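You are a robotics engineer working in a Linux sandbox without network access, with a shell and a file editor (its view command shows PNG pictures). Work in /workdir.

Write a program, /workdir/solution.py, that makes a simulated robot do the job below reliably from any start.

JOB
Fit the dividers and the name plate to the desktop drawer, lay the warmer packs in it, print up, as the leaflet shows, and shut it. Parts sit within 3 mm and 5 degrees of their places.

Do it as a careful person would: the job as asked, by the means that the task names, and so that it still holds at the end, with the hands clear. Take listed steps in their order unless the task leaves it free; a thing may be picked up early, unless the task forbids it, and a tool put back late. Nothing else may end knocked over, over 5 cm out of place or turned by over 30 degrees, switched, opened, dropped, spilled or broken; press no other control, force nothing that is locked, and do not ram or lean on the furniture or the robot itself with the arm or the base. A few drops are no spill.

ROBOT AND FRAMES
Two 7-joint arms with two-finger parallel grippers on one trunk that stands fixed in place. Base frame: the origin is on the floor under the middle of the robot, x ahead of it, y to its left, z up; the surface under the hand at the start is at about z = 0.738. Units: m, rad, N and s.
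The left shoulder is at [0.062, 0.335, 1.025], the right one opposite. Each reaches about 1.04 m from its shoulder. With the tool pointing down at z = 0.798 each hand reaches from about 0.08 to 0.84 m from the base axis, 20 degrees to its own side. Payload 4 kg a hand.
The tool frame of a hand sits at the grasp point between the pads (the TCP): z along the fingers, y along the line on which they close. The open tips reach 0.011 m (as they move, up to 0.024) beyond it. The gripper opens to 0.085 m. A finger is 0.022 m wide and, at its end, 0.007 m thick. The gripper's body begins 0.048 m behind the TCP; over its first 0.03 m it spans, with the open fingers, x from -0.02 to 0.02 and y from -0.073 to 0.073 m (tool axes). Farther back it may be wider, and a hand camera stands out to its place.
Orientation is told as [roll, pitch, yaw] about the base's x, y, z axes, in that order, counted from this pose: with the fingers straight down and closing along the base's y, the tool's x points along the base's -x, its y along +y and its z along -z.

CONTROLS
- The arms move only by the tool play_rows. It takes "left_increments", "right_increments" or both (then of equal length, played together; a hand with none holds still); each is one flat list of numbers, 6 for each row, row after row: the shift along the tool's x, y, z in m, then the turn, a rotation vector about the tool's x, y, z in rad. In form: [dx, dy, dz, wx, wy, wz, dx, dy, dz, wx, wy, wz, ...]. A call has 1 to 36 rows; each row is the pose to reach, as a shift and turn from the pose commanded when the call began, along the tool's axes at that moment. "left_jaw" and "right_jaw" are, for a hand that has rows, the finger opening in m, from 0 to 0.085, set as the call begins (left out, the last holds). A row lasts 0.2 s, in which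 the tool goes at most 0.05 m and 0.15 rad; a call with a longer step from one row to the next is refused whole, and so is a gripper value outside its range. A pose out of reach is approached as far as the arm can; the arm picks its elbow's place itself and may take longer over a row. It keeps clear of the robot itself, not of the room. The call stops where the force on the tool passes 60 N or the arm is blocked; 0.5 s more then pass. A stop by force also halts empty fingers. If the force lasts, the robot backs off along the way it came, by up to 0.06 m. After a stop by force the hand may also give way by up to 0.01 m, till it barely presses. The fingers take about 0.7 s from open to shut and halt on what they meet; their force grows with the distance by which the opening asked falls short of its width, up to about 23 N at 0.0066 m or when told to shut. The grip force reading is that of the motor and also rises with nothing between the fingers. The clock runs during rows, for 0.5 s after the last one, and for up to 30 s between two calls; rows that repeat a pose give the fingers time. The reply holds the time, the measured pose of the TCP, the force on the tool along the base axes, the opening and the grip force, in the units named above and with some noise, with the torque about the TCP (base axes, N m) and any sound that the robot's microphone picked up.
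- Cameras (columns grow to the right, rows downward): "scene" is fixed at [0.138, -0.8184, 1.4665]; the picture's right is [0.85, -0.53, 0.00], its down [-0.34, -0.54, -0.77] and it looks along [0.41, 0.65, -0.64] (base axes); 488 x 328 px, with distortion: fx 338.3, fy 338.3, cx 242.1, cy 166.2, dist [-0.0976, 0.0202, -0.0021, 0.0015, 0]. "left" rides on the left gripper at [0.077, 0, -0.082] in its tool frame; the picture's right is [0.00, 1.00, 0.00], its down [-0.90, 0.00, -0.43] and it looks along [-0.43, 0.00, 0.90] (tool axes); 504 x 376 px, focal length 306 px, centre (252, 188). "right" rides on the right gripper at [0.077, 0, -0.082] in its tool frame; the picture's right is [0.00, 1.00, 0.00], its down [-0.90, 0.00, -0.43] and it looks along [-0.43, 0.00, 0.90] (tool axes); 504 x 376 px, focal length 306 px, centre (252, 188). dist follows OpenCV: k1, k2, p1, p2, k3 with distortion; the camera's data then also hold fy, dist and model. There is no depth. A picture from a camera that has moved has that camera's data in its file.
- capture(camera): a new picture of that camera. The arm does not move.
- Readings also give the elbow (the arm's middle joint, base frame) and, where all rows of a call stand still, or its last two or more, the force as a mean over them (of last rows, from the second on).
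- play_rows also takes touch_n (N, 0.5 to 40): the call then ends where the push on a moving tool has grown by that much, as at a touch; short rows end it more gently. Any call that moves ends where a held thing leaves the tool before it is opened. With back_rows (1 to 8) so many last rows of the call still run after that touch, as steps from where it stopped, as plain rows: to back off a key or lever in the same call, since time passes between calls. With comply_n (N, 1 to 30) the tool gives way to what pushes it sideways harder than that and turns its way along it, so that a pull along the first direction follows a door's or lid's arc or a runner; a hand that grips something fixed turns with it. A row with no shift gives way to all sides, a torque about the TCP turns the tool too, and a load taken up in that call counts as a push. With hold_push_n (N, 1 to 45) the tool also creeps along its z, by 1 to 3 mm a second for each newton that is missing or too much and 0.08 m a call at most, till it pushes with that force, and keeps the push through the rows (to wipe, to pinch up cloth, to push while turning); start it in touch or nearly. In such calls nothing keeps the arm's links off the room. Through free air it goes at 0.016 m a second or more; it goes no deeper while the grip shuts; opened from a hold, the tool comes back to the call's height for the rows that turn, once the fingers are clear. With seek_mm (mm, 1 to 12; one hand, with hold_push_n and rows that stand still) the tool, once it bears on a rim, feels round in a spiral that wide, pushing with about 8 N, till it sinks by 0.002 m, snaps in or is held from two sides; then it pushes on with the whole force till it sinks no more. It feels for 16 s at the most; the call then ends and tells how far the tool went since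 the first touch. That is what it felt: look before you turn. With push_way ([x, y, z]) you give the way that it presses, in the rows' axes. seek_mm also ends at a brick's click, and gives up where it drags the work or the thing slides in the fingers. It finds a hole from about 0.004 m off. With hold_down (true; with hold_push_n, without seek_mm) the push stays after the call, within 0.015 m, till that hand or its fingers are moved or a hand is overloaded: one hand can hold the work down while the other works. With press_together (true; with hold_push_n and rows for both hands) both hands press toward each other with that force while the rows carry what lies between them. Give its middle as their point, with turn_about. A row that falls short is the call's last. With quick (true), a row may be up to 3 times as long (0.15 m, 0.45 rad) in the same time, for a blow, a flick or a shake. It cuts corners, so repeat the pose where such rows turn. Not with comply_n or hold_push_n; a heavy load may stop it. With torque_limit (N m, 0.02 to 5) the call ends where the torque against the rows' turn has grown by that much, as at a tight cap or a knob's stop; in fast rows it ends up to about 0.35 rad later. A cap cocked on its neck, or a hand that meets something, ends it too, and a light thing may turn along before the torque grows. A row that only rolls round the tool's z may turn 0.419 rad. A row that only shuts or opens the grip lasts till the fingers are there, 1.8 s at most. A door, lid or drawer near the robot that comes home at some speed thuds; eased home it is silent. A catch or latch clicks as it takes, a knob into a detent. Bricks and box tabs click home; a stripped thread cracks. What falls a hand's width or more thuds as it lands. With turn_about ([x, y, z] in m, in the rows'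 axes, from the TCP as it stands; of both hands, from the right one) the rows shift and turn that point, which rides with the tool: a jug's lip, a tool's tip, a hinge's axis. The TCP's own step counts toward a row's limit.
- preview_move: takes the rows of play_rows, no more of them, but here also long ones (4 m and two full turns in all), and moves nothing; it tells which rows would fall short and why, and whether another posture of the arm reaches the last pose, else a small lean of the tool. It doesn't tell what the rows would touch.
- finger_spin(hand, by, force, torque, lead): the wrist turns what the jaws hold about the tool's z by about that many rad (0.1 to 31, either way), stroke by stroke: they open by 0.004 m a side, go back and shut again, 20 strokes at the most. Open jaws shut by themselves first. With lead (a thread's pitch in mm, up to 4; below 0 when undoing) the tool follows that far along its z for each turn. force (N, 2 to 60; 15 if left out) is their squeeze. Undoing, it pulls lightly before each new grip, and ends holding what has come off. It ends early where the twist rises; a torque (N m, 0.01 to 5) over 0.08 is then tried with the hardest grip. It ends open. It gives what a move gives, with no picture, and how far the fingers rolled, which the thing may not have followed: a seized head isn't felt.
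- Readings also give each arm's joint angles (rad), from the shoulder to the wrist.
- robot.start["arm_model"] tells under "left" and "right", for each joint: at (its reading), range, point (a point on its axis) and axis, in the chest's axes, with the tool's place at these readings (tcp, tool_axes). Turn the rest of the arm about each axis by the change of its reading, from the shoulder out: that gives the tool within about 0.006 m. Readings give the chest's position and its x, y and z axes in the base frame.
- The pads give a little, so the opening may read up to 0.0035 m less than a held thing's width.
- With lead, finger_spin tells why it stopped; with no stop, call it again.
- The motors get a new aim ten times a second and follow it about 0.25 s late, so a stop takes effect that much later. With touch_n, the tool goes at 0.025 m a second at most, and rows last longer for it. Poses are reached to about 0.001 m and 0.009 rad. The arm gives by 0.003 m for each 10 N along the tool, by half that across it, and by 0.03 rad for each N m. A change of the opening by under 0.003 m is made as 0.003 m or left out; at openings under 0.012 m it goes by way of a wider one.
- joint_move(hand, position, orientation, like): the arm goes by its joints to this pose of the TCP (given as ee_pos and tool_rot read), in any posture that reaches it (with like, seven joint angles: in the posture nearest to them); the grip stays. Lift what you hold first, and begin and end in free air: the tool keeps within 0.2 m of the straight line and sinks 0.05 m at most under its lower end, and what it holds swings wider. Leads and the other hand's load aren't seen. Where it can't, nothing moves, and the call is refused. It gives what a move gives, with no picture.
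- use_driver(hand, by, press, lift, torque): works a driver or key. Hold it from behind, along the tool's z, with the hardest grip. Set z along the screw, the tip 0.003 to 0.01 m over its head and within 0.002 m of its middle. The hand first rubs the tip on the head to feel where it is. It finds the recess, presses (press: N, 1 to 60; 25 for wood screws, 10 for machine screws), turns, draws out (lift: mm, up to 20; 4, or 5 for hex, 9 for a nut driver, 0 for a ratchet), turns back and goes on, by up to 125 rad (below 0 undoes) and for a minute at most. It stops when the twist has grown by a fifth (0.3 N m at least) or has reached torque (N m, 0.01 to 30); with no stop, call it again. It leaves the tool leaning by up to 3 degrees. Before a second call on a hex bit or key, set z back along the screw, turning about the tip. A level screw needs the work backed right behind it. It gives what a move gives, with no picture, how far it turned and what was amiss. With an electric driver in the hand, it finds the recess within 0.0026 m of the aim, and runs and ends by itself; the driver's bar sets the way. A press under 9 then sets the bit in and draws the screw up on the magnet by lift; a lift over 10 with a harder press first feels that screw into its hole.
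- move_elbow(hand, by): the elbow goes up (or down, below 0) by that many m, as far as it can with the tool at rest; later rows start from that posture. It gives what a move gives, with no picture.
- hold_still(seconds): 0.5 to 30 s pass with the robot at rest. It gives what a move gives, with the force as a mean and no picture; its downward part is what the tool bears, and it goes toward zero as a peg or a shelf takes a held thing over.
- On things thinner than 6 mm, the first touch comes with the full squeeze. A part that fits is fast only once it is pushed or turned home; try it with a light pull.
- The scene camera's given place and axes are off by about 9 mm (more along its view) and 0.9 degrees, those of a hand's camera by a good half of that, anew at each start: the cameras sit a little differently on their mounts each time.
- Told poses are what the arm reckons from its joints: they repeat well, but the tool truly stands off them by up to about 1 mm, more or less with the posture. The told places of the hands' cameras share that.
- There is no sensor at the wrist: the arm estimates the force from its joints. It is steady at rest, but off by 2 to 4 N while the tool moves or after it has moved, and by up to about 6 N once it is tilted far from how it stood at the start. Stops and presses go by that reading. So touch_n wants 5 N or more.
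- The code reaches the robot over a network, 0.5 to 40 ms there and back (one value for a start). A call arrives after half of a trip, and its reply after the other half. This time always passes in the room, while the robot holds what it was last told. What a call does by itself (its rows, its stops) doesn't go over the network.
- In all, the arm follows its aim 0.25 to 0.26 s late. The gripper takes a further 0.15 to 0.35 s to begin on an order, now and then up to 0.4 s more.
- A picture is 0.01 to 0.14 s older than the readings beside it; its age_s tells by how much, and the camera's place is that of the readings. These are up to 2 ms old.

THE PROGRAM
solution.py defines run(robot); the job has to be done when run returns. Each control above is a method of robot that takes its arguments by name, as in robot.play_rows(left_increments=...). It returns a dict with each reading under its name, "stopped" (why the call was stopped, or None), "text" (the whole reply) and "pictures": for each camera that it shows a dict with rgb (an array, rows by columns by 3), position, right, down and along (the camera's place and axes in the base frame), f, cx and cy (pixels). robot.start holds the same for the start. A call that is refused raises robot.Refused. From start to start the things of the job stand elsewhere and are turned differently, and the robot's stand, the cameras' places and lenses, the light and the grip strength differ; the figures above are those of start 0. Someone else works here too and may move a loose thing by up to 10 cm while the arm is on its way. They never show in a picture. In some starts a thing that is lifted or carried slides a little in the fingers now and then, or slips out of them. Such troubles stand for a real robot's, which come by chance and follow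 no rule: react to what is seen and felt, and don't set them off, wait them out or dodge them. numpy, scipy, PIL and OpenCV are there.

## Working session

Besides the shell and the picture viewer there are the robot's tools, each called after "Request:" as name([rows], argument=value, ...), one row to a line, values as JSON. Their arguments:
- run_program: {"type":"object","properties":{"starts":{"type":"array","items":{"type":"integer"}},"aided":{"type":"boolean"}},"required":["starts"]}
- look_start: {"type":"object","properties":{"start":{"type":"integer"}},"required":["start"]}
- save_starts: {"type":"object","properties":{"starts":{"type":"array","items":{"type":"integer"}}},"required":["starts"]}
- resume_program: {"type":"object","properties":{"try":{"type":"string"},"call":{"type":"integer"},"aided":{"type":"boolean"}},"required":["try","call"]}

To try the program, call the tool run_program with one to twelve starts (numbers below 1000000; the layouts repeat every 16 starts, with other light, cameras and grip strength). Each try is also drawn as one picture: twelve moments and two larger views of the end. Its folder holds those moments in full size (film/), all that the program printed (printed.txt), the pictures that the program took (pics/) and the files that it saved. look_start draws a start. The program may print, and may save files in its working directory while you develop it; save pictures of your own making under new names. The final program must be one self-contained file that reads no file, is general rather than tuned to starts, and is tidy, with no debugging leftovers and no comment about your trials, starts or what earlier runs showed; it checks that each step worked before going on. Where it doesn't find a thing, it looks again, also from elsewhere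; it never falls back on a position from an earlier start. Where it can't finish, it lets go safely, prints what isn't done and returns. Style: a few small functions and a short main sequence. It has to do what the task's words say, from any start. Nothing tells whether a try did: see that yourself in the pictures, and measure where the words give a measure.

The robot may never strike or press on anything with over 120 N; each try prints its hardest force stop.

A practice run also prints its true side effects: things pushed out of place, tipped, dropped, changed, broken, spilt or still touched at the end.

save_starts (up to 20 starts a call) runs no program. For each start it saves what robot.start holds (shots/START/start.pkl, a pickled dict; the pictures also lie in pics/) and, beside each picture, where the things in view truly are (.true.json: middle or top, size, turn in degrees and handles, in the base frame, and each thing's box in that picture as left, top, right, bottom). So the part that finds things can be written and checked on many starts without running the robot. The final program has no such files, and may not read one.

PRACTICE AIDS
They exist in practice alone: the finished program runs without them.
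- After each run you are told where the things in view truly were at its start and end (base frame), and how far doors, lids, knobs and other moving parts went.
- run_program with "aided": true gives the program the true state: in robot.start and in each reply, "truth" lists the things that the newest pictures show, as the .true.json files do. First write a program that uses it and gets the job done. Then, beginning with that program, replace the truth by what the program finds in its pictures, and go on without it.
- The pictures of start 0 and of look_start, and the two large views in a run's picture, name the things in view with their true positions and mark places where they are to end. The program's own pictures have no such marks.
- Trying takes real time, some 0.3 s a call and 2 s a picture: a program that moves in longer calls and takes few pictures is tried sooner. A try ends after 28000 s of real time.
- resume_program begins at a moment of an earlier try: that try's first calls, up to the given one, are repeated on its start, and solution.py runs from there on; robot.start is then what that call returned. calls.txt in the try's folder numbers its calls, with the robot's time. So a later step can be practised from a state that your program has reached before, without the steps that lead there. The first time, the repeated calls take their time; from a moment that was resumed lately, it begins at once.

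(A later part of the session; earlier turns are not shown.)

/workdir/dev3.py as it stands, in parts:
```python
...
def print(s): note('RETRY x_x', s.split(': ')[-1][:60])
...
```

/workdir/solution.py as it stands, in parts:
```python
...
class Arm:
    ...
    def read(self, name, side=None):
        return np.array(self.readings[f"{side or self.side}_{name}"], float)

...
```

```bash
cd /workdir && cat fin/c.py fin/d.py
```

```text
# ---------------------------------------------------------------- moving

DOWN = turn(y=PI)                               # the tool with its fingers down, at yaw 0
CAMERA_TILT = 0.4425
CAMERA = shift(0.077, 0, -0.082) @ turn(y=-CAMERA_TILT) @ turn(z=PI / 2)
WIDE = 0.085                                    # the fingers' widest opening
WRIST, UPPER_ARM = 0.31, 0.42                   # from the TCP to the wrist, and from the shoulder to the elbow
ARM_LENGTH = 0.722                              # the most that is asked from the shoulder to the wrist
EASY_JOINTS = [0, 0.3, 0, 1.6, 0, 1.25, 0]      # elbow up, fingers down, nothing twisted


def yaw_and_lean(tool):
    """Splits a tool's orientation into a turn about the vertical (0 to 2 pi) and a lean."""
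    axis = np.cross([0, 0, -1], tool[:3, 2])
    size = np.linalg.norm(axis)
    lean = axis / (size + 1e-12) * np.arctan2(size, -tool[2, 2])
    return heading(turn(*-lean) @ tool @ DOWN) % (2 * PI), lean


def path(start, end, speed):
    """Rows from start to end that ease in and out. The yaw never passes 0, near which the wrist's range ends."""
    (yaw, lean), (last_yaw, last_lean) = yaw_and_lean(start), yaw_and_lean(end)
    way, spin = end[:3, 3] - start[:3, 3], last_yaw - yaw
    rows = max(np.linalg.norm(way) / (0.2 * speed), (abs(spin) + np.linalg.norm(last_lean - lean)) / 0.14)
    count = int(np.ceil(rows)) + (2 if rows > 0.3 else 0)
    steps = np.minimum(np.minimum(np.arange(count), np.arange(count)[::-1]) + 1, 3) if count else np.ones(1)
    return [shift(*(start[:3, 3] + s * way)) @ turn(*(lean + s * (last_lean - lean))) @ turn(z=yaw + s * spin) @ DOWN
            for s in np.cumsum(steps) / steps.sum()]


def viewpoint(point, distance, yaw, slant):
    """The tool pose whose camera looks down at the point, slanted toward yaw."""
    camera = shift(*point) @ turn(z=yaw) @ turn(y=-slant) @ DOWN @ turn(z=PI / 2) @ shift(z=-distance)
    return camera @ np.linalg.inv(CAMERA)


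class Arm:
    """One arm with its camera.

    It keeps the pose last commanded (aim), from which rows are counted, and small corrections to what it is told:
    of the whole arm, so that both arms agree (base), and of the camera on the hand (mount).
    """

    def __init__(self, robot, side, readings):
        self.robot, self.side, self.readings = robot, side, readings
        self.sign = 1 if side == "left" else -1
        self.base, self.mount = np.eye(4), np.eye(4)
        self.aim = self.pose
        self.load = None
        self.shoulder = np.add(robot.start["chest position"], robot.start["arm_model"][side]["point"][1])
        self.rest = shift(0.45, 0.44 * self.sign, self.shoulder[2]) @ turn(z=PI) @ DOWN

    def read(self, name, side=None):
        return np.array(self.readings[f"{side or self.side}_{name}"], float)

    def pose_of(self, side):
        roll, pitch, yaw = self.read("tool_rot", side)
        return self.base @ shift(*self.read("ee_pos", side)) @ turn(z=yaw) @ turn(y=pitch) @ turn(x=roll) @ DOWN

    @property
    def pose(self):
        return self.pose_of(self.side)

    def hand_of(self, side):
        return Thing("hand", hand_shape(float(self.read("opening", side))), self.pose_of(side))

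    @property
    def hand(self):
        return self.hand_of(self.side)

    def reaches(self, tool, spare=0.0):
        return 0.28 < np.linalg.norm(apply(tool, [0, 0, -WRIST]) - self.shoulder) < ARM_LENGTH - spare

    def at_ease(self, tool):
        """Whether the arm gets there without its elbow passing over the shoulder, which would wind it up."""
        forearm = apply(tool, [0, 0, -WRIST]) - self.shoulder - [0, 0, UPPER_ARM]
        return self.reaches(tool, 0.01) and np.linalg.norm(forearm) > 0.39

    def easy_yaw(self, point):
        """The tool's yaw over the point with the wrist in the middle of its range."""
        return PI + np.arctan2(point[1] - self.shoulder[1], point[0] - self.shoulder[0])

    def leant(self, tool, point, angle):
        """The tool pose, tipped about the point so that the wrist comes nearer to the shoulder."""
        axis = np.cross(np.subtract(point, self.shoulder), [0, 0, 1])
        return shift(*point) @ turn(*(angle * axis / np.linalg.norm(axis))) @ np.linalg.inv(shift(*point)) @ tool

    def call(self, control, **details):
        try:
            reply = control(**details)
        except self.robot.Refused as refusal:
            raise Trouble(f"a move of the {self.side} arm is refused") from refusal
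        self.readings.update(reply)
        return reply

    def play(self, poses, jaw=None, **options):
        """Plays the poses as rows. Tells whether all of them were played."""
        for first in range(0, len(poses), 36):
            chunk = poses[first:first + 36]
            order = {f"{self.side}_increments": [float(v) for p in chunk for v in to_six(between(self.aim, p))]}
            if jaw is not None:
                order[f"{self.side}_jaw"] = float(np.clip(jaw, 0, WIDE))
            reply = self.call(self.robot.play_rows, **order, **options)
            if reply["stopped"] or "out of reach" in reply["text"]:
                self.aim = self.pose
                if "left the tool" in reply["text"]:
                    self.forget_load()
                    raise Trouble("it slipped out of the fingers")
                return False
            self.aim = chunk[-1]
        return True

    def slide(self, target, speed=0.05, **options):
        """A straight move that may touch something."""
        return self.play(path(self.aim, target, speed), **options)

    def move(self, target, speed=0.22, jaw=None):
        """A straight move through free air, checked against the measured pose."""
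        for _ in range(4):
            self.play(path(self.aim, target, speed) + [target], jaw)
            miss = to_six(between(target, self.pose))
            if np.linalg.norm(miss[:3]) < 0.0015 and np.linalg.norm(miss[3:]) < 0.013:
                self.aim = self.aim @ from_six(0.3 * to_six(between(self.aim, self.pose)))
                return
            self.aim = self.pose
            if self.readings["stopped"]:
                raise Trouble(f"the {self.side} hand meets something")
        raise OutOfReach(f"the {self.side} hand does not get to {np.round(target[:3, 3], 3)}")

    def approach(self, target):
        """A slow move between things, which is to touch none of them."""
        if not self.slide(target, 0.025, touch_n=8):
            raise Trouble(f"the {self.side} fingers meet something")

    def rise(self, z, **options):
        if self.aim[2, 3] < z - 0.002:
            self.move(at_height(self.aim, z), **options)

    def travel(self, target, clear, **options):
        """Goes to the target without coming lower on the way across than the height clear."""
        above = at_height(target, max(clear, target[2, 3]))
        self.rise(clear)
        try:
            self.move(above, **options)
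        except OutOfReach:
            self.park(0.12)
            self.move(above, **options)
        if target[2, 3] < clear:
            self.move(target, **options)

    def grip(self, opening):
        """Sets the fingers, waits for them and gives their opening."""
        self.play([self.aim] * 3, opening)
        return float(self.read("opening"))

    def forget_load(self):
        """Notes where the held thing was when it left the fingers."""
        if self.load:
            self.load.thing.pose, self.load = self.pose @ np.linalg.inv(self.load.hold), None

    def release(self, opening):
        self.forget_load()
        return self.grip(opening)

    def unwind(self):
        """Goes to rest by the joints, so that each of them ends near the middle of its range."""
        with contextlib.suppress(Trouble):
            self.call(self.robot.joint_move, hand=self.side, position=self.rest[:3, 3].tolist(),
                      orientation=[0, 0, PI], like=EASY_JOINTS)
            self.aim = self.pose

    def park(self, speed=0.22):
        if not np.allclose(self.aim, self.rest, atol=0.02):
            with contextlib.suppress(OutOfReach):
                self.rise(self.rest[2, 3] - 0.08, speed=speed)
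                self.move(self.rest, speed)
            if abs(self.read("joint angles") - EASY_JOINTS).max() > 1.3 and self.aim[2, 3] > self.rest[2, 3] - 0.12:
                self.unwind()

    def look_at(self, point, distance, yaw, slant, clear):
        """A view of the point, from as near to the given viewpoint as the arm gets."""
        wanted = viewpoint(point, distance, yaw, slant)
        tools = [self.leant(wanted, point, lean) for lean in sorted(span(0.88, 0.04), key=abs)]
        with contextlib.suppress(OutOfReach):
            self.travel(next(filter(self.at_ease, tools), wanted), clear, jaw=WIDE)
        return self.look()

    def look(self):
        picture = self.robot.capture(camera=self.side)["pictures"][self.side]
        return View(picture, self, {side: self.hand_of(side) for side in ("left", "right")})


# ---------------------------------------------------------------- the drawer

AT_STOP = 0.0018                                # how near to a stop the drawer has to be seen


class Bench:
    """The two arms, and what is known of the things before them."""

    def __init__(self, robot):
        readings = dict(robot.start)
        self.left, self.right = Arm(robot, "left", readings), Arm(robot, "right", readings)
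        self.drawer, self.case = Thing("drawer", DRAWER, None), Thing("case", CASE, None)
        self.tray = Thing("tray", TRAY, None)
        self.waiting = list(STANDS)             # parts that are still in their stands
        self.packs = []                         # packs that lie about
        self.fitted = []                        # seats that are filled
        self.loose = None                       # the thing that is being handled
        self.surveyed = None                    # views from before it was picked

    def height(self, z):
        """The height in the base frame of a level in the drawer's frame."""
        return self.drawer.pose[2, 3] + z

    @property
    def opening(self):
        return np.clip(between(self.drawer.pose, self.case.pose)[0, 3] - CASE_X + TRAVEL, 0, TRAVEL)

    def align_case(self):
        self.case.pose = self.drawer.pose @ shift(between(self.drawer.pose, self.case.pose)[0, 3])

    def contents(self):
        """The case and all that has been put in the drawer, where they now are."""
        return [self.case] + [seat.at(self.drawer.pose @ seat.pose) for seat in self.fitted]

    def tick_off(self, seat):
        self.fitted.append(seat)
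        self.loose = None

    def place_tray(self, pose):
        self.tray.pose = pose
        self.waiting = [part.at(pose @ part.pose) for part in STANDS[len(STANDS) - len(self.waiting):]]

    def other(self, arm):
        return self.right if arm is self.left else self.left

    def known(self):
        return [self.drawer, self.tray] + self.contents() + self.waiting

    def obstacles(self):
        return self.known() + self.packs + [Thing("table", TABLE, self.drawer.pose)]

    def view_drawer(self, arm, point, distance, yaw=PI, slant=0.0):
        """A view of a point that is given in the drawer's frame."""
        frame = self.drawer.pose
        return arm.look_at(apply(frame, point), distance, heading(frame) + yaw, slant, self.height(0.11))

    def look_round(self, arm, thing, distance):
        """Views of a thing from above and from both its long sides."""
        point = np.r_[thing.pose[:2, 3], min(thing.pose[2, 3], self.height(WALL_TOP))]
        yaws = heading(thing.pose) % PI + np.array([-0.5, 0.5, 1.5]) * PI
        across = yaws[abs(yaws - arm.easy_yaw(point)).argmin()]
        return [arm.look_at(point, distance, across, slant, self.height(0.11)) for slant in (-0.35, 0.03, 0.42)]


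def find_drawer(bench):
    """Seeks the drawer anywhere before the robot, at about a table's height. Gives the view that shows it."""
    arm, drawer, case = bench.right, bench.drawer, bench.case
    for x, y in ((0.55, 0.03), (0.5, -0.1), (0.5, 0.2), (0.62, 0.0)):
        drawer.pose = shift(x, y, 0.756)
        view = arm.look_at(drawer.pose[:3, 3], 0.45, PI, 0, 0)
        case.pose = drawer.pose @ shift(CASE_X - 0.04)
        if search(drawer, [view], (0.12, 0.2, 0.01, 0, 0, 0.5), ON_TABLE, [case]) > 0.55:
            case.pose = drawer.pose @ shift(CASE_X - 0.07)
            search(case, [view], (0.08, 0, 0, 0, 0, 0), ALONG_X)
            return view
    raise Trouble("the drawer is not to be seen")


def calibrate_on_drawer(bench, arm, views):
    """Looks at the drawer from several sides, which tells both its place and the camera's on the hand."""
    near = 0.05 * arm.sign
    sides = ((0, 0.31, PI, -0.4), (0, 0.28, PI, 0.35),
             (near - 0.09, 0.25, 1.5 * PI, CAMERA_TILT), (near + 0.09, 0.25, 0.5 * PI, CAMERA_TILT))
    views = views + [bench.view_drawer(arm, (-0.015, y, 0.02), *standpoint) for y, *standpoint in sides]
    share = calibrate(arm, bench.drawer, views, [bench.case])
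    bench.align_case()
    search(bench.case, views, (0.02, 0, 0, 0, 0, 0), ALONG_X, [bench.drawer])
    if share < 0.75:
        raise Trouble(f"the {arm.side} camera's views of the drawer do not agree")
    return bench.drawer.pose


def measure_drawer(bench, views, others=()):
    """Brings the drawer's pose up to date: it slides at a light touch."""
    kept, slid = bench.drawer.at(bench.drawer.pose), bench.drawer.at(bench.drawer.pose)
    others = bench.contents() + list(others)
    shares = fit(kept, views, SLIDING, others), search(slid, views, (0.015, 0.002, 0, 0, 0, 0), SLIDING, others) - 0.05
    if max(shares) > 0.5:
        bench.drawer.pose = (kept, slid)[np.argmax(shares)].pose


def look_over(bench, arm, others=()):
    """Measures the drawer and its case from above. Gives the view."""
    view = bench.view_drawer(arm, (FRONT_X + bench.opening / 2, 0, 0.03), 0.3, slant=-0.1)
    measure_drawer(bench, [view], others)
    bench.align_case()
    fit(bench.case, [view], ALONG_X, [bench.drawer])
    return view


def at_handle(bench, arm, way=0.0, back=0.0):
    """The tool's pose on the handle, or so far back from it, once the drawer has slid in by way."""
    bar = bench.drawer.pose @ shift(HANDLE_X + way, 0, HANDLE_Z)
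    return bar @ turn(y=-0.5) @ turn(z=arm.sign * PI / 2) @ DOWN @ shift(z=0.008 - back - tip_reach(HANDLE_BAR))


def ease_to_stop(bench, arm, way):
    """Slides the held drawer by about way, the last of it in small steps, till the hand feels the stop."""
    def moved():
        return (arm.pose - at_handle(bench, arm))[:3, 3] @ inward

    inward, sense = bench.drawer.pose[:3, 0], np.sign(way)
    try:
        if abs(way) > 0.025:
            arm.slide(at_handle(bench, arm, way - sense * 0.025), 0.025, touch_n=40)
        for beyond in np.arange(-0.001, 0.014, 0.0015):
            arm.slide(at_handle(bench, arm, way + sense * beyond), 0.008)
            to_go, force = abs(way) - abs(moved()), -sense * arm.read("ft_force") @ inward
            if force > (6 if to_go < 0.0015 else 42) or to_go < -0.004:
                break
    finally:
        bench.drawer.pose = bench.drawer.pose @ shift(moved())


def slide_drawer(bench, opening):
    """Takes the drawer by its handle and eases it to one of its stops, so that the catch cannot snatch it."""
    if abs(bench.opening - opening) < AT_STOP:
        return
    arm = bench.left if apply(bench.drawer.pose, (-0.3, 0, 0))[1] < 0 and not bench.left.load else bench.right
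    bench.other(arm).park()
    arm.travel(at_handle(bench, arm, back=0.03), bench.height(0.11), jaw=0.016)
    arm.approach(at_handle(bench, arm))
    if abs(arm.grip(0) - HANDLE_BAR) > 0.004:
        raise Trouble("the handle is not in the fingers")
    ease_to_stop(bench, arm, bench.opening - opening)
    arm.slide(at_handle(bench, arm), 0.008)
    arm.grip(0.016)
    arm.slide(at_handle(bench, arm, back=0.03), 0.03)
    look_over(bench, arm)
    arm.park()
    if abs(bench.opening - opening) > AT_STOP:
        raise Trouble("the drawer does not go all the way")
```

```bash
cd /workdir && cat fin/e.py fin/f.py
```

```text
# ---------------------------------------------------------------- taking things

# The tool's pose in the thing's frame (hold) and for picking, the thing's pose in its seat, its width between
# the fingers, how far they reach down its sides, and their opening as they come.
Grasp = collections.namedtuple("Grasp", "cost thing hold pick seat width depth opening")
SIDES = [turn(x * PI / 2, y * PI / 2).round() for x, y in ((0, 0), (1, 0), (0, 1), (2, 0), (-1, 0), (0, -1))]
FEEL = 0.009                                    # how far below the top of a flat part the fingers feel for a floor


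def upper_side(thing):
    """The middle of the thing's upper side, in its own frame, with z outward."""
    side = max(SIDES[:1] if thing.shape is PACK else SIDES, key=lambda side: thing.pose[2] @ side[:, 2])
    return side @ shift(z=abs(side[:3, 2]) @ thing.shape.half)


def is_upright(thing):
    return upper_side(thing)[2, 2] == 1


def is_lying(thing):
    return upper_side(thing)[1, 2] != 0


def apart(a, b, shape):
    """How far the ends of a shape are from each other in two poses."""
    ends = shape.half * [[1, 0, 0], [-1, 0, 0]]
    return np.linalg.norm(apply(a, ends) - apply(b, ends), axis=1).max()


def both_ways(bench, seat):
    return [bench.drawer.pose @ seat.pose @ turn(z=swap) for swap in (0, PI)]


def is_home(bench, thing, seat):
    return is_upright(thing) and min(apart(pose, thing.pose, thing.shape) for pose in both_ways(bench, seat)) < 0.002


def diagonal_grips(pack):
    """A pack that leans on something can be gripped across two of its long edges by a hand that leans less."""
    slope = np.arctan2(pack.pose[2, 1], pack.pose[2, 2])
    return [shift(x, 0, -PACK.half[2]) @ turn(x=-np.sign(slope) * roll) @ shift(z=-past_middle)
            for roll, past_middle in ((0.18, 0.001), (0.35, 0.005), (0.6, 0.012)) for x in span(0.03, 0.015)
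            if abs(slope) > roll]


def grips(thing):
    """Where the fingertips may go, from the middle of the thing's upper side. They close along y."""
    if thing.shape is PACK:
        return [shift(x, 0, -depth) for x in span(0.03, 0.015) for depth in (0.014, 0.008)] + diagonal_grips(thing)
    if thing.shape is PLATE and is_lying(thing):
        return [turn(z=PI / 2), shift(0.018), shift(-0.018)]
    if thing.shape is PLATE:
        return [shift(x, 0, -0.0095) for x in span(0.014, 0.014)]
    if is_lying(thing):
        return [shift(x) for x in span(thing.shape.half[0] - 0.015, 0.0135) if abs(x) > 0.05]
    return [shift(x, 0, -0.019) for x in ([0] if thing.shape is LONG else [0.021, -0.021]) if is_upright(thing)]


def twist(arm, tool):
    """How far the wrist is from the middle of its range."""
    return abs(yaw_and_lean(tool)[0] - arm.easy_yaw(tool[:3, 3]))


def can_lift(arm, tool):
    return arm.reaches(tool) and arm.reaches(shift(z=0.08) @ tool) and twist(arm, tool) < 2.7


def has_room(grasp, obstacles):
    """The fingers must shut on nothing else. Beside a part that lies flat they need some leeway, and go deeper."""
    def is_free(opening, deeper=0.0):
        return not inside(apply(grasp.pick @ shift(z=deeper), hand_points(opening)), obstacles)

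    if not (is_free(grasp.opening) and is_free(grasp.width + 0.002)):
        return False
    return not is_lying(grasp.thing) or (is_free(1.5 * grasp.opening - 0.5 * grasp.width)
                                         and (not is_free(grasp.opening, FEEL) or is_free(grasp.width, FEEL)))


def grasps_at(arm, thing, grip, seats):
    """The ways to hold a thing at a grip with which the arm reaches both it and a seat, leaning as little as can be."""
    tips, aslant = upper_side(thing) @ grip, np.arcsin(grip[2, 1])
    _, half_width, half_height = thing.shape.half @ abs(tips[:3, :3])
    width, depth = 2 * half_width, half_height - tips[:3, 3] @ tips[:3, 2]
    if aslant:                                  # held by its rounded edges, a pack is let go just over its place
        width -= 0.007 * abs(aslant)
        seats = [seat @ shift(z=0.018) @ turn(x=-aslant) for seat in seats]
    slope = abs((thing.pose @ upper_side(thing))[2, 1])
    pitches, leans, cramps = span(0.6, 0.05), np.arange(0, 0.3, 0.04), (0, 0.06, 0.11 + 8 * slope)
    if is_lying(thing):
        pitches, leans, cramps = span(0.2, 0.1), [0], (0, 0.36, 0.66)
    for flip, pitch in itertools.product((0, PI), pitches):
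        hold = (tips @ shift(z=0.011 * abs(np.sin(pitch))) @ turn(y=pitch) @ turn(z=flip) @ DOWN
                @ shift(z=-tip_reach(width)))
        cost = abs(pitch) + 12 * abs(aslant) + 20 * abs(grip[0, 3]) - 150 * depth + np.linalg.inv(hold)[0, 3]
        for lean in leans:
            pick = arm.leant(thing.pose @ hold, (thing.pose @ tips)[:3, 3], lean)
            if can_lift(arm, pick):
                for seat in (seat for seat in seats or [thing.pose] if can_lift(arm, seat @ hold)):
                    strain = 4 * lean + max(1.2, twist(arm, pick), twist(arm, seat @ hold))
                    for room, cramp in zip((0.014, 0.008, 0.003), cramps):
                        yield Grasp(cost + strain + cramp, thing, hold, pick, seat, width, depth, width + room)
                break


def plan_grasp(arm, thing, seats, obstacles):
    """The easiest grasp that has room for the fingers; None if there is none."""
    grasps = [grasp for grip in grips(thing) for grasp in grasps_at(arm, thing, grip, seats)]
    return next((grasp for grasp in sorted(grasps, key=lambda grasp: grasp.cost) if has_room(grasp, obstacles)), None)


def close_in(bench, arm, thing, seats, locate):
    """Comes down till just over the thing, measuring it anew on the way. Gives the grasp."""
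    low = False
    for _ in range(8):
        grasp, before = plan_grasp(arm, thing, seats, bench.obstacles() + [bench.other(arm).hand]), thing.pose
        if grasp is None:
            raise NoRoom(f"the fingers cannot get at the {thing.name}")
        hover = grasp.pick @ shift(z=-grasp.depth - (0.012 if low else 0.052))
        arm.travel(hover, 0 if low else bench.height(0.1), jaw=grasp.opening if low else grasp.opening + 0.01)
        locate(bench, arm, thing, arm.look())
        steady = apart(before, thing.pose, thing.shape) < (0.004 if low else 0.015)
        if steady and low:
            return grasp._replace(pick=thing.pose @ between(before, grasp.pick))
        low = steady
    raise Trouble(f"the views of the {thing.name} do not agree")


def take(bench, arm, thing, seats, locate):
    """Grips the thing. Beside a part that lies flat, the fingers first feel for what it lies on. Gives the grasp."""
    grasp = close_in(bench, arm, thing, seats, locate)
    arm.move(grasp.pick @ shift(z=-grasp.depth - 0.006), 0.05)
    deeper, speed = (FEEL, 0.008) if is_lying(thing) else (0, 0.025)
    if not arm.slide(grasp.pick @ shift(z=deeper), speed, touch_n=7):
        if between(grasp.pick, arm.pose)[2, 3] < -0.4 * grasp.depth:
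            raise NoRoom(f"the fingers meet something beside the {thing.name}")
        arm.slide(arm.pose @ shift(z=tip_reach(grasp.opening) - tip_reach(grasp.width)), speed)
    if not max(grasp.width - 0.004, 0.0012) < arm.grip(grasp.width - 0.007) < grasp.width + 0.003:
        raise Trouble(f"the {thing.name} is not in the fingers")
    sunk = shift(z=between(grasp.pick, arm.pose)[2, 3])
    arm.load = grasp._replace(hold=grasp.hold @ sunk, pick=grasp.pick @ sunk)
    return arm.load


def drag_moves(bench, thing):
    """Ways to drag a thing, the shortest first. A pack that lies near its place goes straight there."""
    top = level(thing.pose @ upper_side(thing))
    square = wrap(2 * (heading(bench.drawer.pose) - heading(top))) / 2
    homes = [at_height(pose, top[2, 3]) for seat in PACK_SEATS for pose in both_ways(bench, seat)
             if thing.shape is PACK and apart(pose, thing.pose, PACK) < 0.03]
    ends = [top @ shift(x, y) @ turn(z=yaw) for x in span(0.18, 0.015) for y in span(0.048, 0.008) if x or y
            for yaw in (0, square)]
    return [end @ np.linalg.inv(top) for end in homes + sorted(ends, key=lambda end: apart(end, top, thing.shape))]


def drag_holds(arm, thing, opening):
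    """Tool poses with the fingertips spread along the thing's top, those in its middle first."""
    top = thing.pose @ upper_side(thing)
    tools = [level(top) @ shift(x, y, tip_reach(opening)) @ turn(z=side) @ DOWN for side in (PI / 2, -PI / 2)
             for x in span(thing.shape.half[0] - opening, 0.015) for y in (0, 0.008, -0.008)]
    return sorted(tools, key=lambda tool: abs(between(top, tool)[:2, 3]) @ [1, 5] + 0.002 * twist(arm, tool))


def plan_drag(bench, arm, thing, seats, opening):
    """The shortest drag that brings a thing to where it can be gripped: the tool's pose on it, and the move."""
    def passes(points, move):
        return not inside(np.vstack(np.linspace(points, apply(move, points), 12)), obstacles)

    obstacles, tools, hand = bench.obstacles(), drag_holds(arm, thing, opening), hand_points(opening) - [0, 0, 0.002]
    rim = thing.shape.half * list(itertools.product(span(0.95, 0.05), (-0.85, 0.85), (-0.85, 0.85)))
    rim = np.array([point for point in apply(thing.pose, rim) + [0, 0, 0.003] if not inside([point], obstacles)])
    for move in drag_moves(bench, thing) if len(rim) else []:
        there = thing.at(move @ thing.pose)
        if between(bench.drawer.pose, there.pose)[0, 3] > FRONT_X - 0.035 and passes(rim, move):
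            grasp = plan_grasp(arm, there, seats, obstacles)
            if grasp and (thing.shape is PACK or grasp.opening > grasp.width + 0.01):
                for tool in tools:
                    if arm.reaches(tool) and arm.reaches(move @ tool) and passes(apply(tool, hand), move):
                        return tool, move
    raise Trouble(f"the fingers cannot get at the {thing.name}")


def drag_clear(bench, arm, thing, seats):
    """Slides a thing that lies too close to others with the fingertips, pressed on its top."""
    opening = min(thing.shape.half[0], 0.04)
    tool, move = plan_drag(bench, arm, thing, seats, opening)
    arm.travel(shift(z=0.03) @ tool, bench.height(0.11), jaw=opening)
    arm.slide(shift(z=-0.008) @ tool, 0.012, touch_n=6)
    arm.slide(at_height(move @ tool, arm.aim[2, 3]), 0.015, hold_push_n=6)
    arm.aim = arm.pose
    arm.slide(shift(z=0.04) @ arm.aim)
    thing.pose = move @ thing.pose


# ---------------------------------------------------------------- finding dividers and the name plate

def find_parts(bench):
    arm, tray = bench.left, Thing("tray", FULL_TRAY, None)
    for x, y in ((0.08, 0.35), (0.0, 0.45), (0.2, 0.4)):
        tray.pose = bench.drawer.pose @ shift(x, y, TABLE_Z)
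        view = bench.view_drawer(arm, (x - 0.02, y, 0), 0.48)
        if search(tray, [view], (0.2, 0.15, 0, 0, 0, 0.5), ON_TABLE) > 0.6:
            bench.place_tray(at_height(tray.pose, bench.height(TABLE_Z)))
            return
    raise Trouble("the divider tray is not to be seen")


def levelled(part):
    return level(part.pose @ upper_side(part)) @ np.linalg.inv(upper_side(part))


def locate_part(bench, arm, part, view):
    """Measures a part from close by. One that the other hand holds out may sit askew in its fingers."""
    others = bench.known()
    if is_lying(part):
        share = search(part, [view], (0, 0, 0.002, 0, 0.01, 0), (0.001,) + FLAT[1:], others)
    else:
        askew = part.at(part.pose)
        share = search(part, [view], (0, 0.006, 0, 0, 0, 0.03), IN_STAND, others)
        share_askew = search(askew, [view], (0, 0.01, 0, 0, 0, 0.2), IN_STAND, others) if bench.other(arm).load else 0
        if share_askew > share:
            share, part.pose = share_askew, askew.pose
        if (abs(part.pose[2, :2]) < (0.0015 / part.shape.half[0], 0.12)).all():
            part.pose = levelled(part)
    if share < 0.4:
        raise Trouble(f"the {part.name} is not where it was")


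def find_in_stand(bench, arm, part):
    distance = 0.15 + 1.4 * part.shape.half[0]
    view = arm.look_at(part.pose[:3, 3], distance, heading(bench.tray.pose) + PI, 0.1, bench.height(0.13))
    locate_part(bench, arm, part, view)
    align_ends(part, [view], 0.012, bench.waiting + [bench.tray])


def survey(bench):
    """Views of the whole way from the seats to the stands, always from the same places."""
    bench.right.park()
    return [bench.view_drawer(bench.left, (x, y, 0), 0.4, slant=slant)
            for x, y, slant in ((-0.04, -0.02, -0.3), (-0.02, 0.16, 0), (0.02, 0.3, 0))]


def rough_finds(bench, part, views):
    """For each level, and each side that the part can lie on, where the views show it best."""
    finds, sides = [], SIDES[:3 if part.shape is PLATE else 2]
    for side, floor in itertools.product(sides, (TABLE_Z + 0.003, 0, WALL_TOP / 2, WALL_TOP)):
        axes = abs(side[:3, :3])
        finds.append(part.at(bench.drawer.pose @ shift(0.04, 0.15, floor + axes[2] @ part.shape.half) @ side))
        search(finds[-1], views, np.r_[(0.24, 0.4, 0) @ axes, 1.8 * axes[2]], FIXED)
    return finds


def find_change(bench, part, views):
    """The likeliest pose of a part that has come to lie anywhere since the survey before it was picked."""
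    half, known, finds = part.shape.half[0], bench.known(), []
    for view, earlier in zip(views, bench.surveyed):
        view.keep_changes(earlier, bench.height(0))
    for found in [part.at(part.pose)] + rough_finds(bench, part, views):
        search(found, views, (0.6 * half, 0.012, 0.012, 0.9, 0.02 / half, 0.02 / half), TUMBLED)
        align_ends(found, views, 0.6 * half, known)
        share = fit(found, views, TUMBLED, known, (2.5, 1.5))
        shown = [len(outline(view, found, known)[0]) / len(part.shape.points) for view in views]
        fresh = np.dot(shown, [scan(found, view, found.pose[None], 0, known)[0] for view in views]) / (sum(shown) + 0.1)
        is_another = any(thing.shape is part.shape and gap(thing.pose, found.pose) < 0.008 for thing in known)
        if not is_another and apply(found.pose, part.shape.points)[:, 2].min() > bench.height(TABLE_Z - 0.005):
            finds.append((share + fresh, found.pose))
    merit, pose = max(finds, key=lambda find: find[0], default=(0, None))
    return pose if merit > 1.1 else part.pose


def study_part(bench, part):
    """Measures a part that may lie any way, from several sides. Shadows run beside its edges, so it tries many fits."""
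    views, known, finds = bench.look_round(bench.left, part, 0.22 + part.shape.half[0]), bench.known(), []
    guesses = [(part.pose @ shift(0, y) @ turn(x=roll), TUMBLED) for y in span(0.004, 0.004) for roll in span(0.3, 0.3)]
    if is_lying(part):
        guesses += [(at_height(levelled(part), bench.height(floor) + part.shape.half[1]), FLAT) for floor in FLOORS]
    for (pose, freedom), z in itertools.product(guesses, span(0.008, 0.004)):
        part.pose = pose @ shift(z=z)
        finds.append((fit(part, views, freedom, known, (2.5, 1.5)) + 0.08 * (freedom is FLAT), part.pose, freedom))
    _, part.pose, freedom = max(finds, key=lambda find: find[0])
    align_ends(part, views, 0.012, known)
    part.pose = max((part.pose, part.pose @ turn(x=PI)),
                    key=lambda pose: sum(likeness(part, pose, view, known) for view in views) + 0.02 * pose[2, 2])
    if fit(part, views, freedom, known, [1.5]) < 0.7:
        raise Trouble(f"the {part.name} is not to be seen")


def find_fallen(bench, part):
    """Seeks a lost part: in its stand, wherever the scene has changed, and else where it was last."""
    views, tray = survey(bench), bench.tray.at(bench.tray.pose)
    if search(tray, views, (0.01, 0.01, 0, 0, 0, 0.04), SLIDING, bench.known()) > 0.5:
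        bench.place_tray(tray.pose)
    stood = part.at(bench.tray.pose @ STANDS[-1 - len(bench.waiting)].pose)
    in_stand = search(stood, views, (0.02, 0.003, 0.003, 0.15, 0.05, 0.03), TUMBLED, bench.known()) > 0.78
    part.pose = stood.pose if in_stand else find_change(bench, part, views)
    study_part(bench, part)


# ---------------------------------------------------------------- fitting dividers and the name plate

def plan_handover(bench, giver, taker, seats):
    """Where to hold out a part so that the other hand can take it from its upper edge."""
    part, hold, offers = giver.load.thing, giver.load.hold, []
    rolls = 0.75, -0.75, 0.45, -0.45
    for x, y, yaw, roll in itertools.product((0.5, 0.44), (0, 0.1, -0.1), span(PI, PI / 12), rolls):
        pose = shift(x, y, bench.height(0.2)) @ turn(z=yaw) @ turn(x=roll)
        tool = pose @ hold
        if tool[2, 2] < 0 and tool[1, 2] < -0.3 and can_lift(giver, tool):
            grasp = plan_grasp(taker, part.at(pose), seats, [giver.hand.at(tool)])
            if grasp:
                bent_back = max(0.3, -tool[0, 2], -grasp.pick[0, 2])
                offers.append((grasp.cost + max(1.2, twist(giver, tool)) + tool[1, 2] + 5 * bent_back, pose))
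    if not offers:
        raise Trouble(f"the {part.name} cannot be handed over")
    return min(offers, key=lambda offer: offer[0])[1]


def hand_over(bench, giver, taker, seat):
    """A part that lay flat is held by its edges; the other hand takes it by its faces, so that it can be fitted."""
    giver.rise(bench.height(0.13), speed=0.12)
    giver.park(0.12)
    look_over(bench, taker)
    slide_drawer(bench, TRAVEL)
    taker.park()
    part, hold = giver.load.thing, giver.load.hold
    giver.move(plan_handover(bench, giver, taker, both_ways(bench, seat)) @ hold, 0.12)
    part.pose = giver.pose @ np.linalg.inv(hold)
    grasp = take(bench, taker, part, both_ways(bench, seat), locate_part)
    taker.load = grasp._replace(pick=grasp.seat @ grasp.hold)
    giver.release(giver.load.width + 0.012)
    giver.slide(giver.aim @ shift(z=-0.07))
    giver.park()
    taker.park(0.12)


def tipped_in_tray(bench, grasp):
    """The tool pose that sets a held part down aslant in the tray, so that it comes to lie flat."""
    tool = bench.tray.pose @ shift(-0.1) @ turn(y=-0.5) @ turn(z=PI / 2) @ DOWN
    lowest = apply(tool @ np.linalg.inv(grasp.hold), grasp.thing.shape.points)[:, 2].min()
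    return shift(z=bench.height(TABLE_Z + TRAY_FLOOR) - lowest) @ tool


def pick_part(bench, part, seat):
    """Gets the part upright into one hand, which it gives."""
    arm, seats = bench.left, both_ways(bench, seat) if is_upright(part) else []
    try:
        grasp = take(bench, arm, part, seats, locate_part)
    except NoRoom:
        drag_clear(bench, arm, part, seats)
        raise
    arm.slide(shift(z=0.025) @ arm.aim)
    if seats:
        return arm
    if is_lying(part):
        hand_over(bench, arm, bench.right, seat)
        return bench.right
    arm.load = grasp._replace(pick=tipped_in_tray(bench, grasp))
    raise Trouble(f"the {part.name} is the wrong way up")


def watch(bench, arm, seat):
    """Sets the arm's camera where it sees the seat from the front and from its own side."""
    distance, yaw = (0.3, 0.6) if seat.shape is PLATE else (0.39, 1.05)
    point = apply(bench.drawer.pose @ seat.pose, (0, 0, 0.03))
    tool = viewpoint(point, distance, heading(bench.drawer.pose) - arm.sign * yaw, 0.85)
    with contextlib.suppress(OutOfReach):
        arm.travel(tool, bench.height(0.2), jaw=WIDE)


class Watcher:
    """The camera of an arm at rest, with its place made to agree with the drawer's pose as the other arm sees it."""

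    def __init__(self, bench, arm, part):
        self.first, seen = arm.look(), bench.drawer.at(bench.drawer.pose)
        fit(seen, [self.first], SLIGHTLY, bench.contents() + [part], (6, 4, 2.5, 1.5))
        self.correction = bench.drawer.pose @ np.linalg.inv(seen.pose)
        self.first.told = self.correction @ self.first.told

    def look(self):
        view = self.first.arm.look()
        view.told = self.correction @ view.told
        return view


def measure_held(bench, arm, part):
    """Measures the drawer, and the part in the arm's fingers, with both hands' cameras. Gives the watching one."""
    own = arm.look()
    measure_drawer(bench, [own], [part])
    things, watcher = [bench.drawer] + bench.contents(), Watcher(bench, bench.other(arm), part)
    search(part, [own, watcher.first], (0, 0, 0.01, 0, 0.15, 0), (0,) + IN_HAND[1:], things)
    align_ends(part, [own, watcher.first], 0.01, things)
    if fit(part, [own, watcher.first], IN_HAND, things, [1.5]) < 0.6:
        raise Trouble(f"the {part.name} is not to be seen in the fingers")
    return watcher


def insert(bench, arm, part, place):
    """Lowers the held part into its guides. If an end catches, which tilts the part, it lifts it and aims anew.

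    Gives the watching camera.
    """
    entry, clear_of_front, leeway = (0.021, 0.005, 0.002) if part.shape is PLATE else (0.034, 0, 0.005)
    hold, along, checked, released = arm.load.hold, 0.0, 0.02, -0.001
    for across in (0, 0, 0.0012, -0.0012, 0.002, -0.002):
        arm.move(bench.drawer.pose @ shift(-clear_of_front, 0, entry + 0.028) @ place @ hold, 0.08)
        part.pose = arm.pose @ np.linalg.inv(hold)
        watcher = measure_held(bench, arm, part)
        hold, goal = between(part.pose, arm.pose), bench.drawer.pose @ place @ shift(along, across)
        if part.shape is PLATE:                 # the fingers end on the drawer's front; it slides the rest of the way
            checked = released = FRONT_TOP + 0.0003 - apply(place @ hold, hand_points(0.003))[:, 2].min()
        free = all(arm.slide(goal @ shift(z=z) @ hold, 0.02, touch_n=10) for z in (entry + 0.004, checked))
        part.pose = meant = arm.pose @ np.linalg.inv(hold)
        if search(part, [watcher.look()], (0, 0, 0.012, 0, 0.2, 0), IN_GUIDES, [bench.drawer] + bench.contents()) > 0.6:
            lag, tilt = to_six(between(meant, part.pose))[[2, 4]]
            if free and lag + abs(tilt) * part.shape.half[0] < leeway:
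                arm.slide(shift(z=released - checked) @ at_height(arm.pose, arm.aim[2, 3]), 0.015, touch_n=10)
                return watcher
            hold, along = between(part.pose, arm.pose), along + 0.0008 * np.sign(tilt)
        arm.slide(shift(z=0.02) @ arm.aim)
    raise Trouble(f"the {part.name} does not go into its guides")


def is_seated(bench, part, goal, view):
    part.pose = goal
    if part.shape is PLATE:
        return read_name(view, goal) > LEGIBLE
    share = fit(part, [view], IN_SEAT, [bench.drawer] + bench.contents(), (2.5, 1.5))
    return share > 0.62 and apart(goal, part.pose, part.shape) < 0.003


def seat_part(bench, arm, seat):
    """Seats the part that the arm holds, while the other hand's camera watches."""
    part, tool = arm.load.thing, arm.load.seat @ arm.load.hold
    place = between(bench.drawer.pose, arm.load.seat)
    watch(bench, bench.other(arm), seat)
    arm.travel(shift(z=0.07) @ tool, tool[2, 3] + 0.08, speed=0.12)
    watcher = insert(bench, arm, part, place)
    arm.release(0.015)
    arm.slide(shift(z=0.05) @ arm.aim)
    views = [arm.look(), watcher.look()]
    measure_drawer(bench, views, [part.at(bench.drawer.pose @ place)])
    if not is_seated(bench, part, bench.drawer.pose @ place, views[1]):
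        raise Trouble(f"the {part.name} does not sit in its place")


def find_again(bench, part, seat):
    """Finds a part after a mishap. Tells whether it has come to sit in its place after all."""
    look_over(bench, bench.right)
    slide_drawer(bench, TRAVEL)
    if part.shape is PLATE:
        watch(bench, bench.right, seat)
        if read_name(bench.right.look(), bench.drawer.pose @ seat.pose) > LEGIBLE:
            return True
    find_fallen(bench, part)
    return is_home(bench, part, seat)


def fit_part(bench, seat):
    """Fits the next part from the tray or, after a mishap, the one that was being handled."""
    if not bench.loose:
        slide_drawer(bench, TRAVEL)
        bench.surveyed, bench.loose = survey(bench), bench.waiting.pop(0)
        find_in_stand(bench, bench.left, bench.loose)
    elif find_again(bench, bench.loose, seat):
        return bench.tick_off(seat)
    seat_part(bench, pick_part(bench, bench.loose, seat), seat)
    return bench.tick_off(seat)


def press_home(bench, arm, point):
    """Presses down on a point of the drawer's frame with shut fingers. Gives how much too high they stay."""
    tool = bench.drawer.pose @ shift(*point) @ shift(z=tip_reach(0)) @ turn(z=PI) @ DOWN
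    arm.travel(shift(z=0.025) @ tool, bench.height(0.09), jaw=0)
    for push in (8, 25):
        arm.slide(shift(z=-0.0004 * push) @ tool, 0.012, touch_n=push)
        high = arm.pose[2, 3] - tool[2, 3]
        if high < 0.002:
            break
    arm.slide(shift(z=0.03) @ tool)
    return high


def press_dividers(bench):
    """Fingers that brush a divider can draw it up, so all are pressed down where they cross."""
    for y in GUIDES_Y[::-1]:
        arm = bench.left if apply(bench.drawer.pose, (0, y, 0))[1] > -0.1 else bench.right
        bench.other(arm).park()
        if press_home(bench, arm, (0, y, DIVIDER_TOP)) > 0.003:
            raise Trouble("a divider does not go down")
```

```bash
cd /workdir && cat fin/g.py fin/z.py
```

```text
# ---------------------------------------------------------------- packs

def stray_packs(bench, view):
    """The packs in the view that are not laid yet."""
    def is_laid(pack):
        return any(np.linalg.norm(view.project(pack.pose[:3, 3]) - view.project(laid.pose[:3, 3])) < 20
                   for laid in bench.contents() if laid.name == pack.name)

    return [pack for pack in find_packs(view, bench.height(0.012)) if not is_laid(pack)]


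def study_pack(bench, arm, pack):
    """Measures a pack that may lie any way, from several sides."""
    views = bench.look_round(arm, pack, 0.26)
    spots = np.stack(np.meshgrid(span(0.04, 0.003), span(0.04, 0.003), span(0.045, 0.003) + 0.04), -1)
    spots = apply(at_height(level(pack.pose), bench.height(0)), spots.reshape(len(spots), -1, 3))
    purple = sum(cv2.remap(diamonds(view, bench.height(0.02)), np.float32(view.project(spots)), None, cv2.INTER_LINEAR)
                 for view in views)
    pack.pose = shift(*spots.reshape(-1, 3)[purple.argmax()]) @ shift(z=-DIAMOND[2])
    if search(pack, views, (0.005, 0.005, 0.003, 0.6, 0.6, PI / 2), TUMBLED) < 0.5:
        raise Trouble(f"the {pack.name} is not where it was")
    read_print(pack, max(views, key=lambda view: fit(pack, [view], FIXED, (), [1.5])))


def seek_pack(bench, name, seats):
    """Looks round for a pack of this kind: the farthest ahead or, after a mishap, the one that was being handled."""
    arm, lost, far_ahead = bench.right, bench.loose, shift(2, -0.3)
    spots = [(0.07, -0.33), (0.1, -0.5), (0.05, -0.15), (0.25, -0.35), (-0.08, -0.35), (0.0, 0.05)]
    if lost:
        spots.insert(0, between(bench.drawer.pose, lost.pose)[:2, 3])
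    for x, y in spots:
        seen = stray_packs(bench, bench.view_drawer(arm, (x, y, 0), 0.42))
        wanted = sorted((pack for pack in seen if pack.name == name),
                        key=lambda pack: gap(pack.pose, lost.pose if lost else far_ahead))
        for pack in wanted:
            bench.loose, bench.packs = pack, [other for other in seen if other is not pack]
            if lost:
                study_pack(bench, arm, pack)
            if lost or pack is wanted[-1] or plan_grasp(arm, pack, seats, bench.obstacles()):
                return pack
    raise Trouble(f"no {name} is to be seen")


def locate_pack(bench, arm, pack, view):
    """Measures a pack from close by, or from farther off if glare hides its print or it has been moved."""
    start, expected = arm.aim, pack.pose
    if search(pack, [view], (0.015, 0.015, 0.012, 0, 0, 0.15), LYING) > 0.7:
        read_print(pack, view)
    else:
        pack.pose, opening = expected, arm.read("opening")
        study_pack(bench, arm, pack)
        arm.travel(start, bench.height(0.11), jaw=opening)
    if pack.pose[2, 2] > np.cos(0.06):
        pack.pose = level(pack.pose)


def carry_pack(bench, arm, pack, seat):
    """Takes the pack, sees how it sits in the fingers once over its cell, and sets it down there."""
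    grasp = take(bench, arm, pack, both_ways(bench, seat), locate_pack)
    arm.slide(shift(z=0.025) @ arm.aim)
    tool = grasp.seat @ grasp.hold
    arm.travel(shift(z=0.062) @ tool, tool[2, 3] + 0.07, speed=0.15)
    pack.pose = meant = arm.pose @ np.linalg.inv(grasp.hold)
    if search(pack, [arm.look()], (0.015, 0.002, 0.012, 0.2, 0.4, 0), PACK_IN_HAND) < 0.7:
        raise Trouble(f"the {pack.name} is not to be seen in the fingers")
    roll = to_six(between(meant, pack.pose))[3]         # the pads keep it square
    tool = grasp.seat @ between(pack.pose @ turn(x=-roll), arm.pose)
    arm.move(shift(z=0.058) @ tool, 0.05)
    arm.slide(tool, 0.025, touch_n=8)
    if arm.pose[2, 3] > tool[2, 3] + 0.012:
        raise Trouble(f"the {pack.name} does not go into its cell")
    arm.release(grasp.width + 0.002)
    arm.slide(shift(z=0.018) @ arm.aim, 0.03)
    arm.grip(0.052)                                     # narrower, to rise clear of the dividers
    arm.slide(shift(z=0.05) @ arm.aim, 0.08)
    pack.pose = bench.drawer.pose @ seat.pose


def miss_in_cell(bench, seat, view):
    """How far the pack on the floor of a cell lies from its place; None if the view does not tell."""
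    place = bench.drawer.pose @ seat.pose
    pack = seat.at(place)
    share = search(pack, [view], (0.008, 0.016, 0, 0, 0, 0.15), SLIDING, [bench.drawer])
    read_print(pack, view)
    if share > 0.7 and pack.name == seat.name:
        return max(gap(place, pack.pose), 0.035 * abs(between(place, pack.pose)[1, 0]))
    return None


def lay_pack(bench, name):
    """Lays a pack of this kind in the next free cell of its row, or in the one that it has fallen into."""
    arm, free = bench.right, [seat for seat in PACK_SEATS if seat.name == name and seat not in bench.fitted]
    bench.left.park()
    if bench.loose:
        look_over(bench, arm)
    slide_drawer(bench, TRAVEL)
    pack = seek_pack(bench, name, both_ways(bench, free[0]))
    seat = min(free, key=lambda seat: min(gap(bench.drawer.pose @ seat.pose, pack.pose), 0.05))
    if is_home(bench, pack, seat):
        return bench.tick_off(seat)
    try:
        carry_pack(bench, arm, pack, seat)
    except NoRoom:
        if gap(pack.pose, shift(*arm.shoulder)) > max(ARM_LENGTH - 0.03, gap(pack.pose, shift(*bench.left.shoulder))):
            arm.park()
            arm = bench.left
        drag_clear(bench, arm, pack, [])
    miss = miss_in_cell(bench, seat, look_over(bench, arm, [pack]))
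    if miss is None:
        miss = miss_in_cell(bench, seat, bench.view_drawer(arm, seat.pose[:3, 3], 0.25, slant=0.3))
    if miss is None or miss > 0.0024:
        raise Trouble(f"a {name} does not lie in its place")
    return bench.tick_off(seat)


def check_packs(bench):
    """Lays anew any pack that has been shifted since it was laid."""
    bench.left.park()
    view = look_over(bench, bench.right)
    for seat in PACK_SEATS:
        if seat in bench.fitted and (miss_in_cell(bench, seat, view) or 0) > 0.0026:
            bench.fitted.remove(seat)
    for seat in PACK_SEATS:
        while seat not in bench.fitted:
            bench.loose = bench.loose or seat.at(bench.drawer.pose @ seat.pose)
            lay_pack(bench, seat.name)


# ---------------------------------------------------------------- the job

ATTEMPTS = 8                                    # at each step
MISHAPS = (Trouble, ValueError, cv2.error)      # the last two come of a picture that cannot be measured


def get_ready(bench):
    """Finds the drawer and its parts, and makes the two arms and their cameras agree."""
    bench.left.unwind()
    bench.right.unwind()
    bench.left.park()
    by_right = calibrate_on_drawer(bench, bench.right, [find_drawer(bench)])
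    bench.right.park()
    correction = calibrate_on_drawer(bench, bench.left, []) @ np.linalg.inv(by_right)
    bench.right.base, bench.right.aim = correction @ bench.right.base, correction @ bench.right.aim
    find_parts(bench)


def measure_cells(bench):
    """From here on the dividers count as a part of the drawer."""
    bench.drawer.shape, bench.fitted = DIVIDED_DRAWER, []
    bench.left.park()
    look_over(bench, bench.right)


def shut_drawer(bench):
    bench.left.park()
    look_over(bench, bench.right)
    slide_drawer(bench, 0.0)


def let_go(bench):
    """Puts back whatever a hand still holds, and lifts the hands clear."""
    for arm in (bench.left, bench.right):
        with contextlib.suppress(Trouble):
            if arm.load:
                arm.slide(shift(z=0.02) @ arm.pose)
                arm.travel(shift(z=0.03) @ arm.load.pick, bench.height(0.12), speed=0.12)
                arm.slide(arm.load.pick, 0.02, touch_n=8)
        with contextlib.suppress(Trouble):
            if bench.drawer.pose is not None and arm.pose[2, 3] < bench.height(0.12):
                arm.aim = arm.pose
                arm.release(max(arm.read("opening") + 0.003, 0.016))
                arm.slide(arm.pose @ shift(z=-0.03), 0.03, touch_n=25)
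                arm.slide(at_height(arm.pose, max(arm.pose[2, 3], bench.height(0.12))), 0.1)
            arm.park()


def persist(bench, task, step, *details):
    """Does a step; after a mishap it lets go and begins the step anew. Tells whether it got done."""
    for _ in range(ATTEMPTS):
        try:
            step(bench, *details)
            return True
        except MISHAPS as mishap:
            print(f"While trying to {task}: {mishap}.")
            let_go(bench)
    return False


def run(robot):
    bench = Bench(robot)
    steps = [("find the drawer and its parts", get_ready),
             *[(f"fit the {seat.name}", fit_part, seat) for seat in DIVIDER_SEATS],
             ("measure the cells", measure_cells),
             *[(f"lay a {seat.name}", lay_pack, seat.name) for seat in PACK_SEATS],
             ("fit the name plate", fit_part, PLATE_SEAT),
             ("check the packs", check_packs),
             ("press the dividers home", press_dividers),
             ("shut the drawer", shut_drawer)]
    while steps and persist(bench, *steps[0]):
        steps.pop(0)
    if steps:
        print(f"Not done: {', '.join(step[0] for step in steps)}.")
```

```bash
cd /workdir && python - <<'E'
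import ast,re,collections
src=open('solution.py').read()
t=ast.parse(src)
names=[]
for n in ast.walk(t):
    if isinstance(n,(ast.FunctionDef,ast.ClassDef)): names.append(n.name)
for n in t.body:
    if isinstance(n,ast.Assign):
        for x in ast.walk(n.targets[0]):
            if isinstance(x,ast.Name): names.append(x.id)
for n in names:
    if len(re.findall(r'\b'+n+r'\b',src))<2: print('unused',n)
print(sorted(((n.end_lineno-n.lineno+1,n.name) for n in ast.walk(t) if isinstance(n,ast.FunctionDef)),reverse=True)[:10])
E
ls my | head -50; ls runs | tail -5
```

```text
[(25, 'search'), (24, 'lay_pack'), (24, 'insert'), (24, 'grasps_at'), (24, 'calibrate'), (23, 'match_edges'), (21, 'scan'), (20, 'carry_pack'), (20, 'box_edges'), (18, 'slide_drawer')]
a.png
all_left0.png
all_left1.png
all_right0.png
all_right1.png
all_scene0.png
all_scene1.png
b.png
b1.png
b2.png
b3.png
b4.png
b5.png
b6.png
b7.png
b8.png
b9.png
best.pkl
c.png
c1.png
c2.png
c3.png
c4.png
c5.png
c6.png
cal.pkl
cases.pkl
d.png
d1.png
d2.png
finds.pkl
finds2.pkl
leaf.png
leaves.png
pads.pkl
tr.pkl
051_start62
052_start62
053_start62
054_start71
055_start74
```

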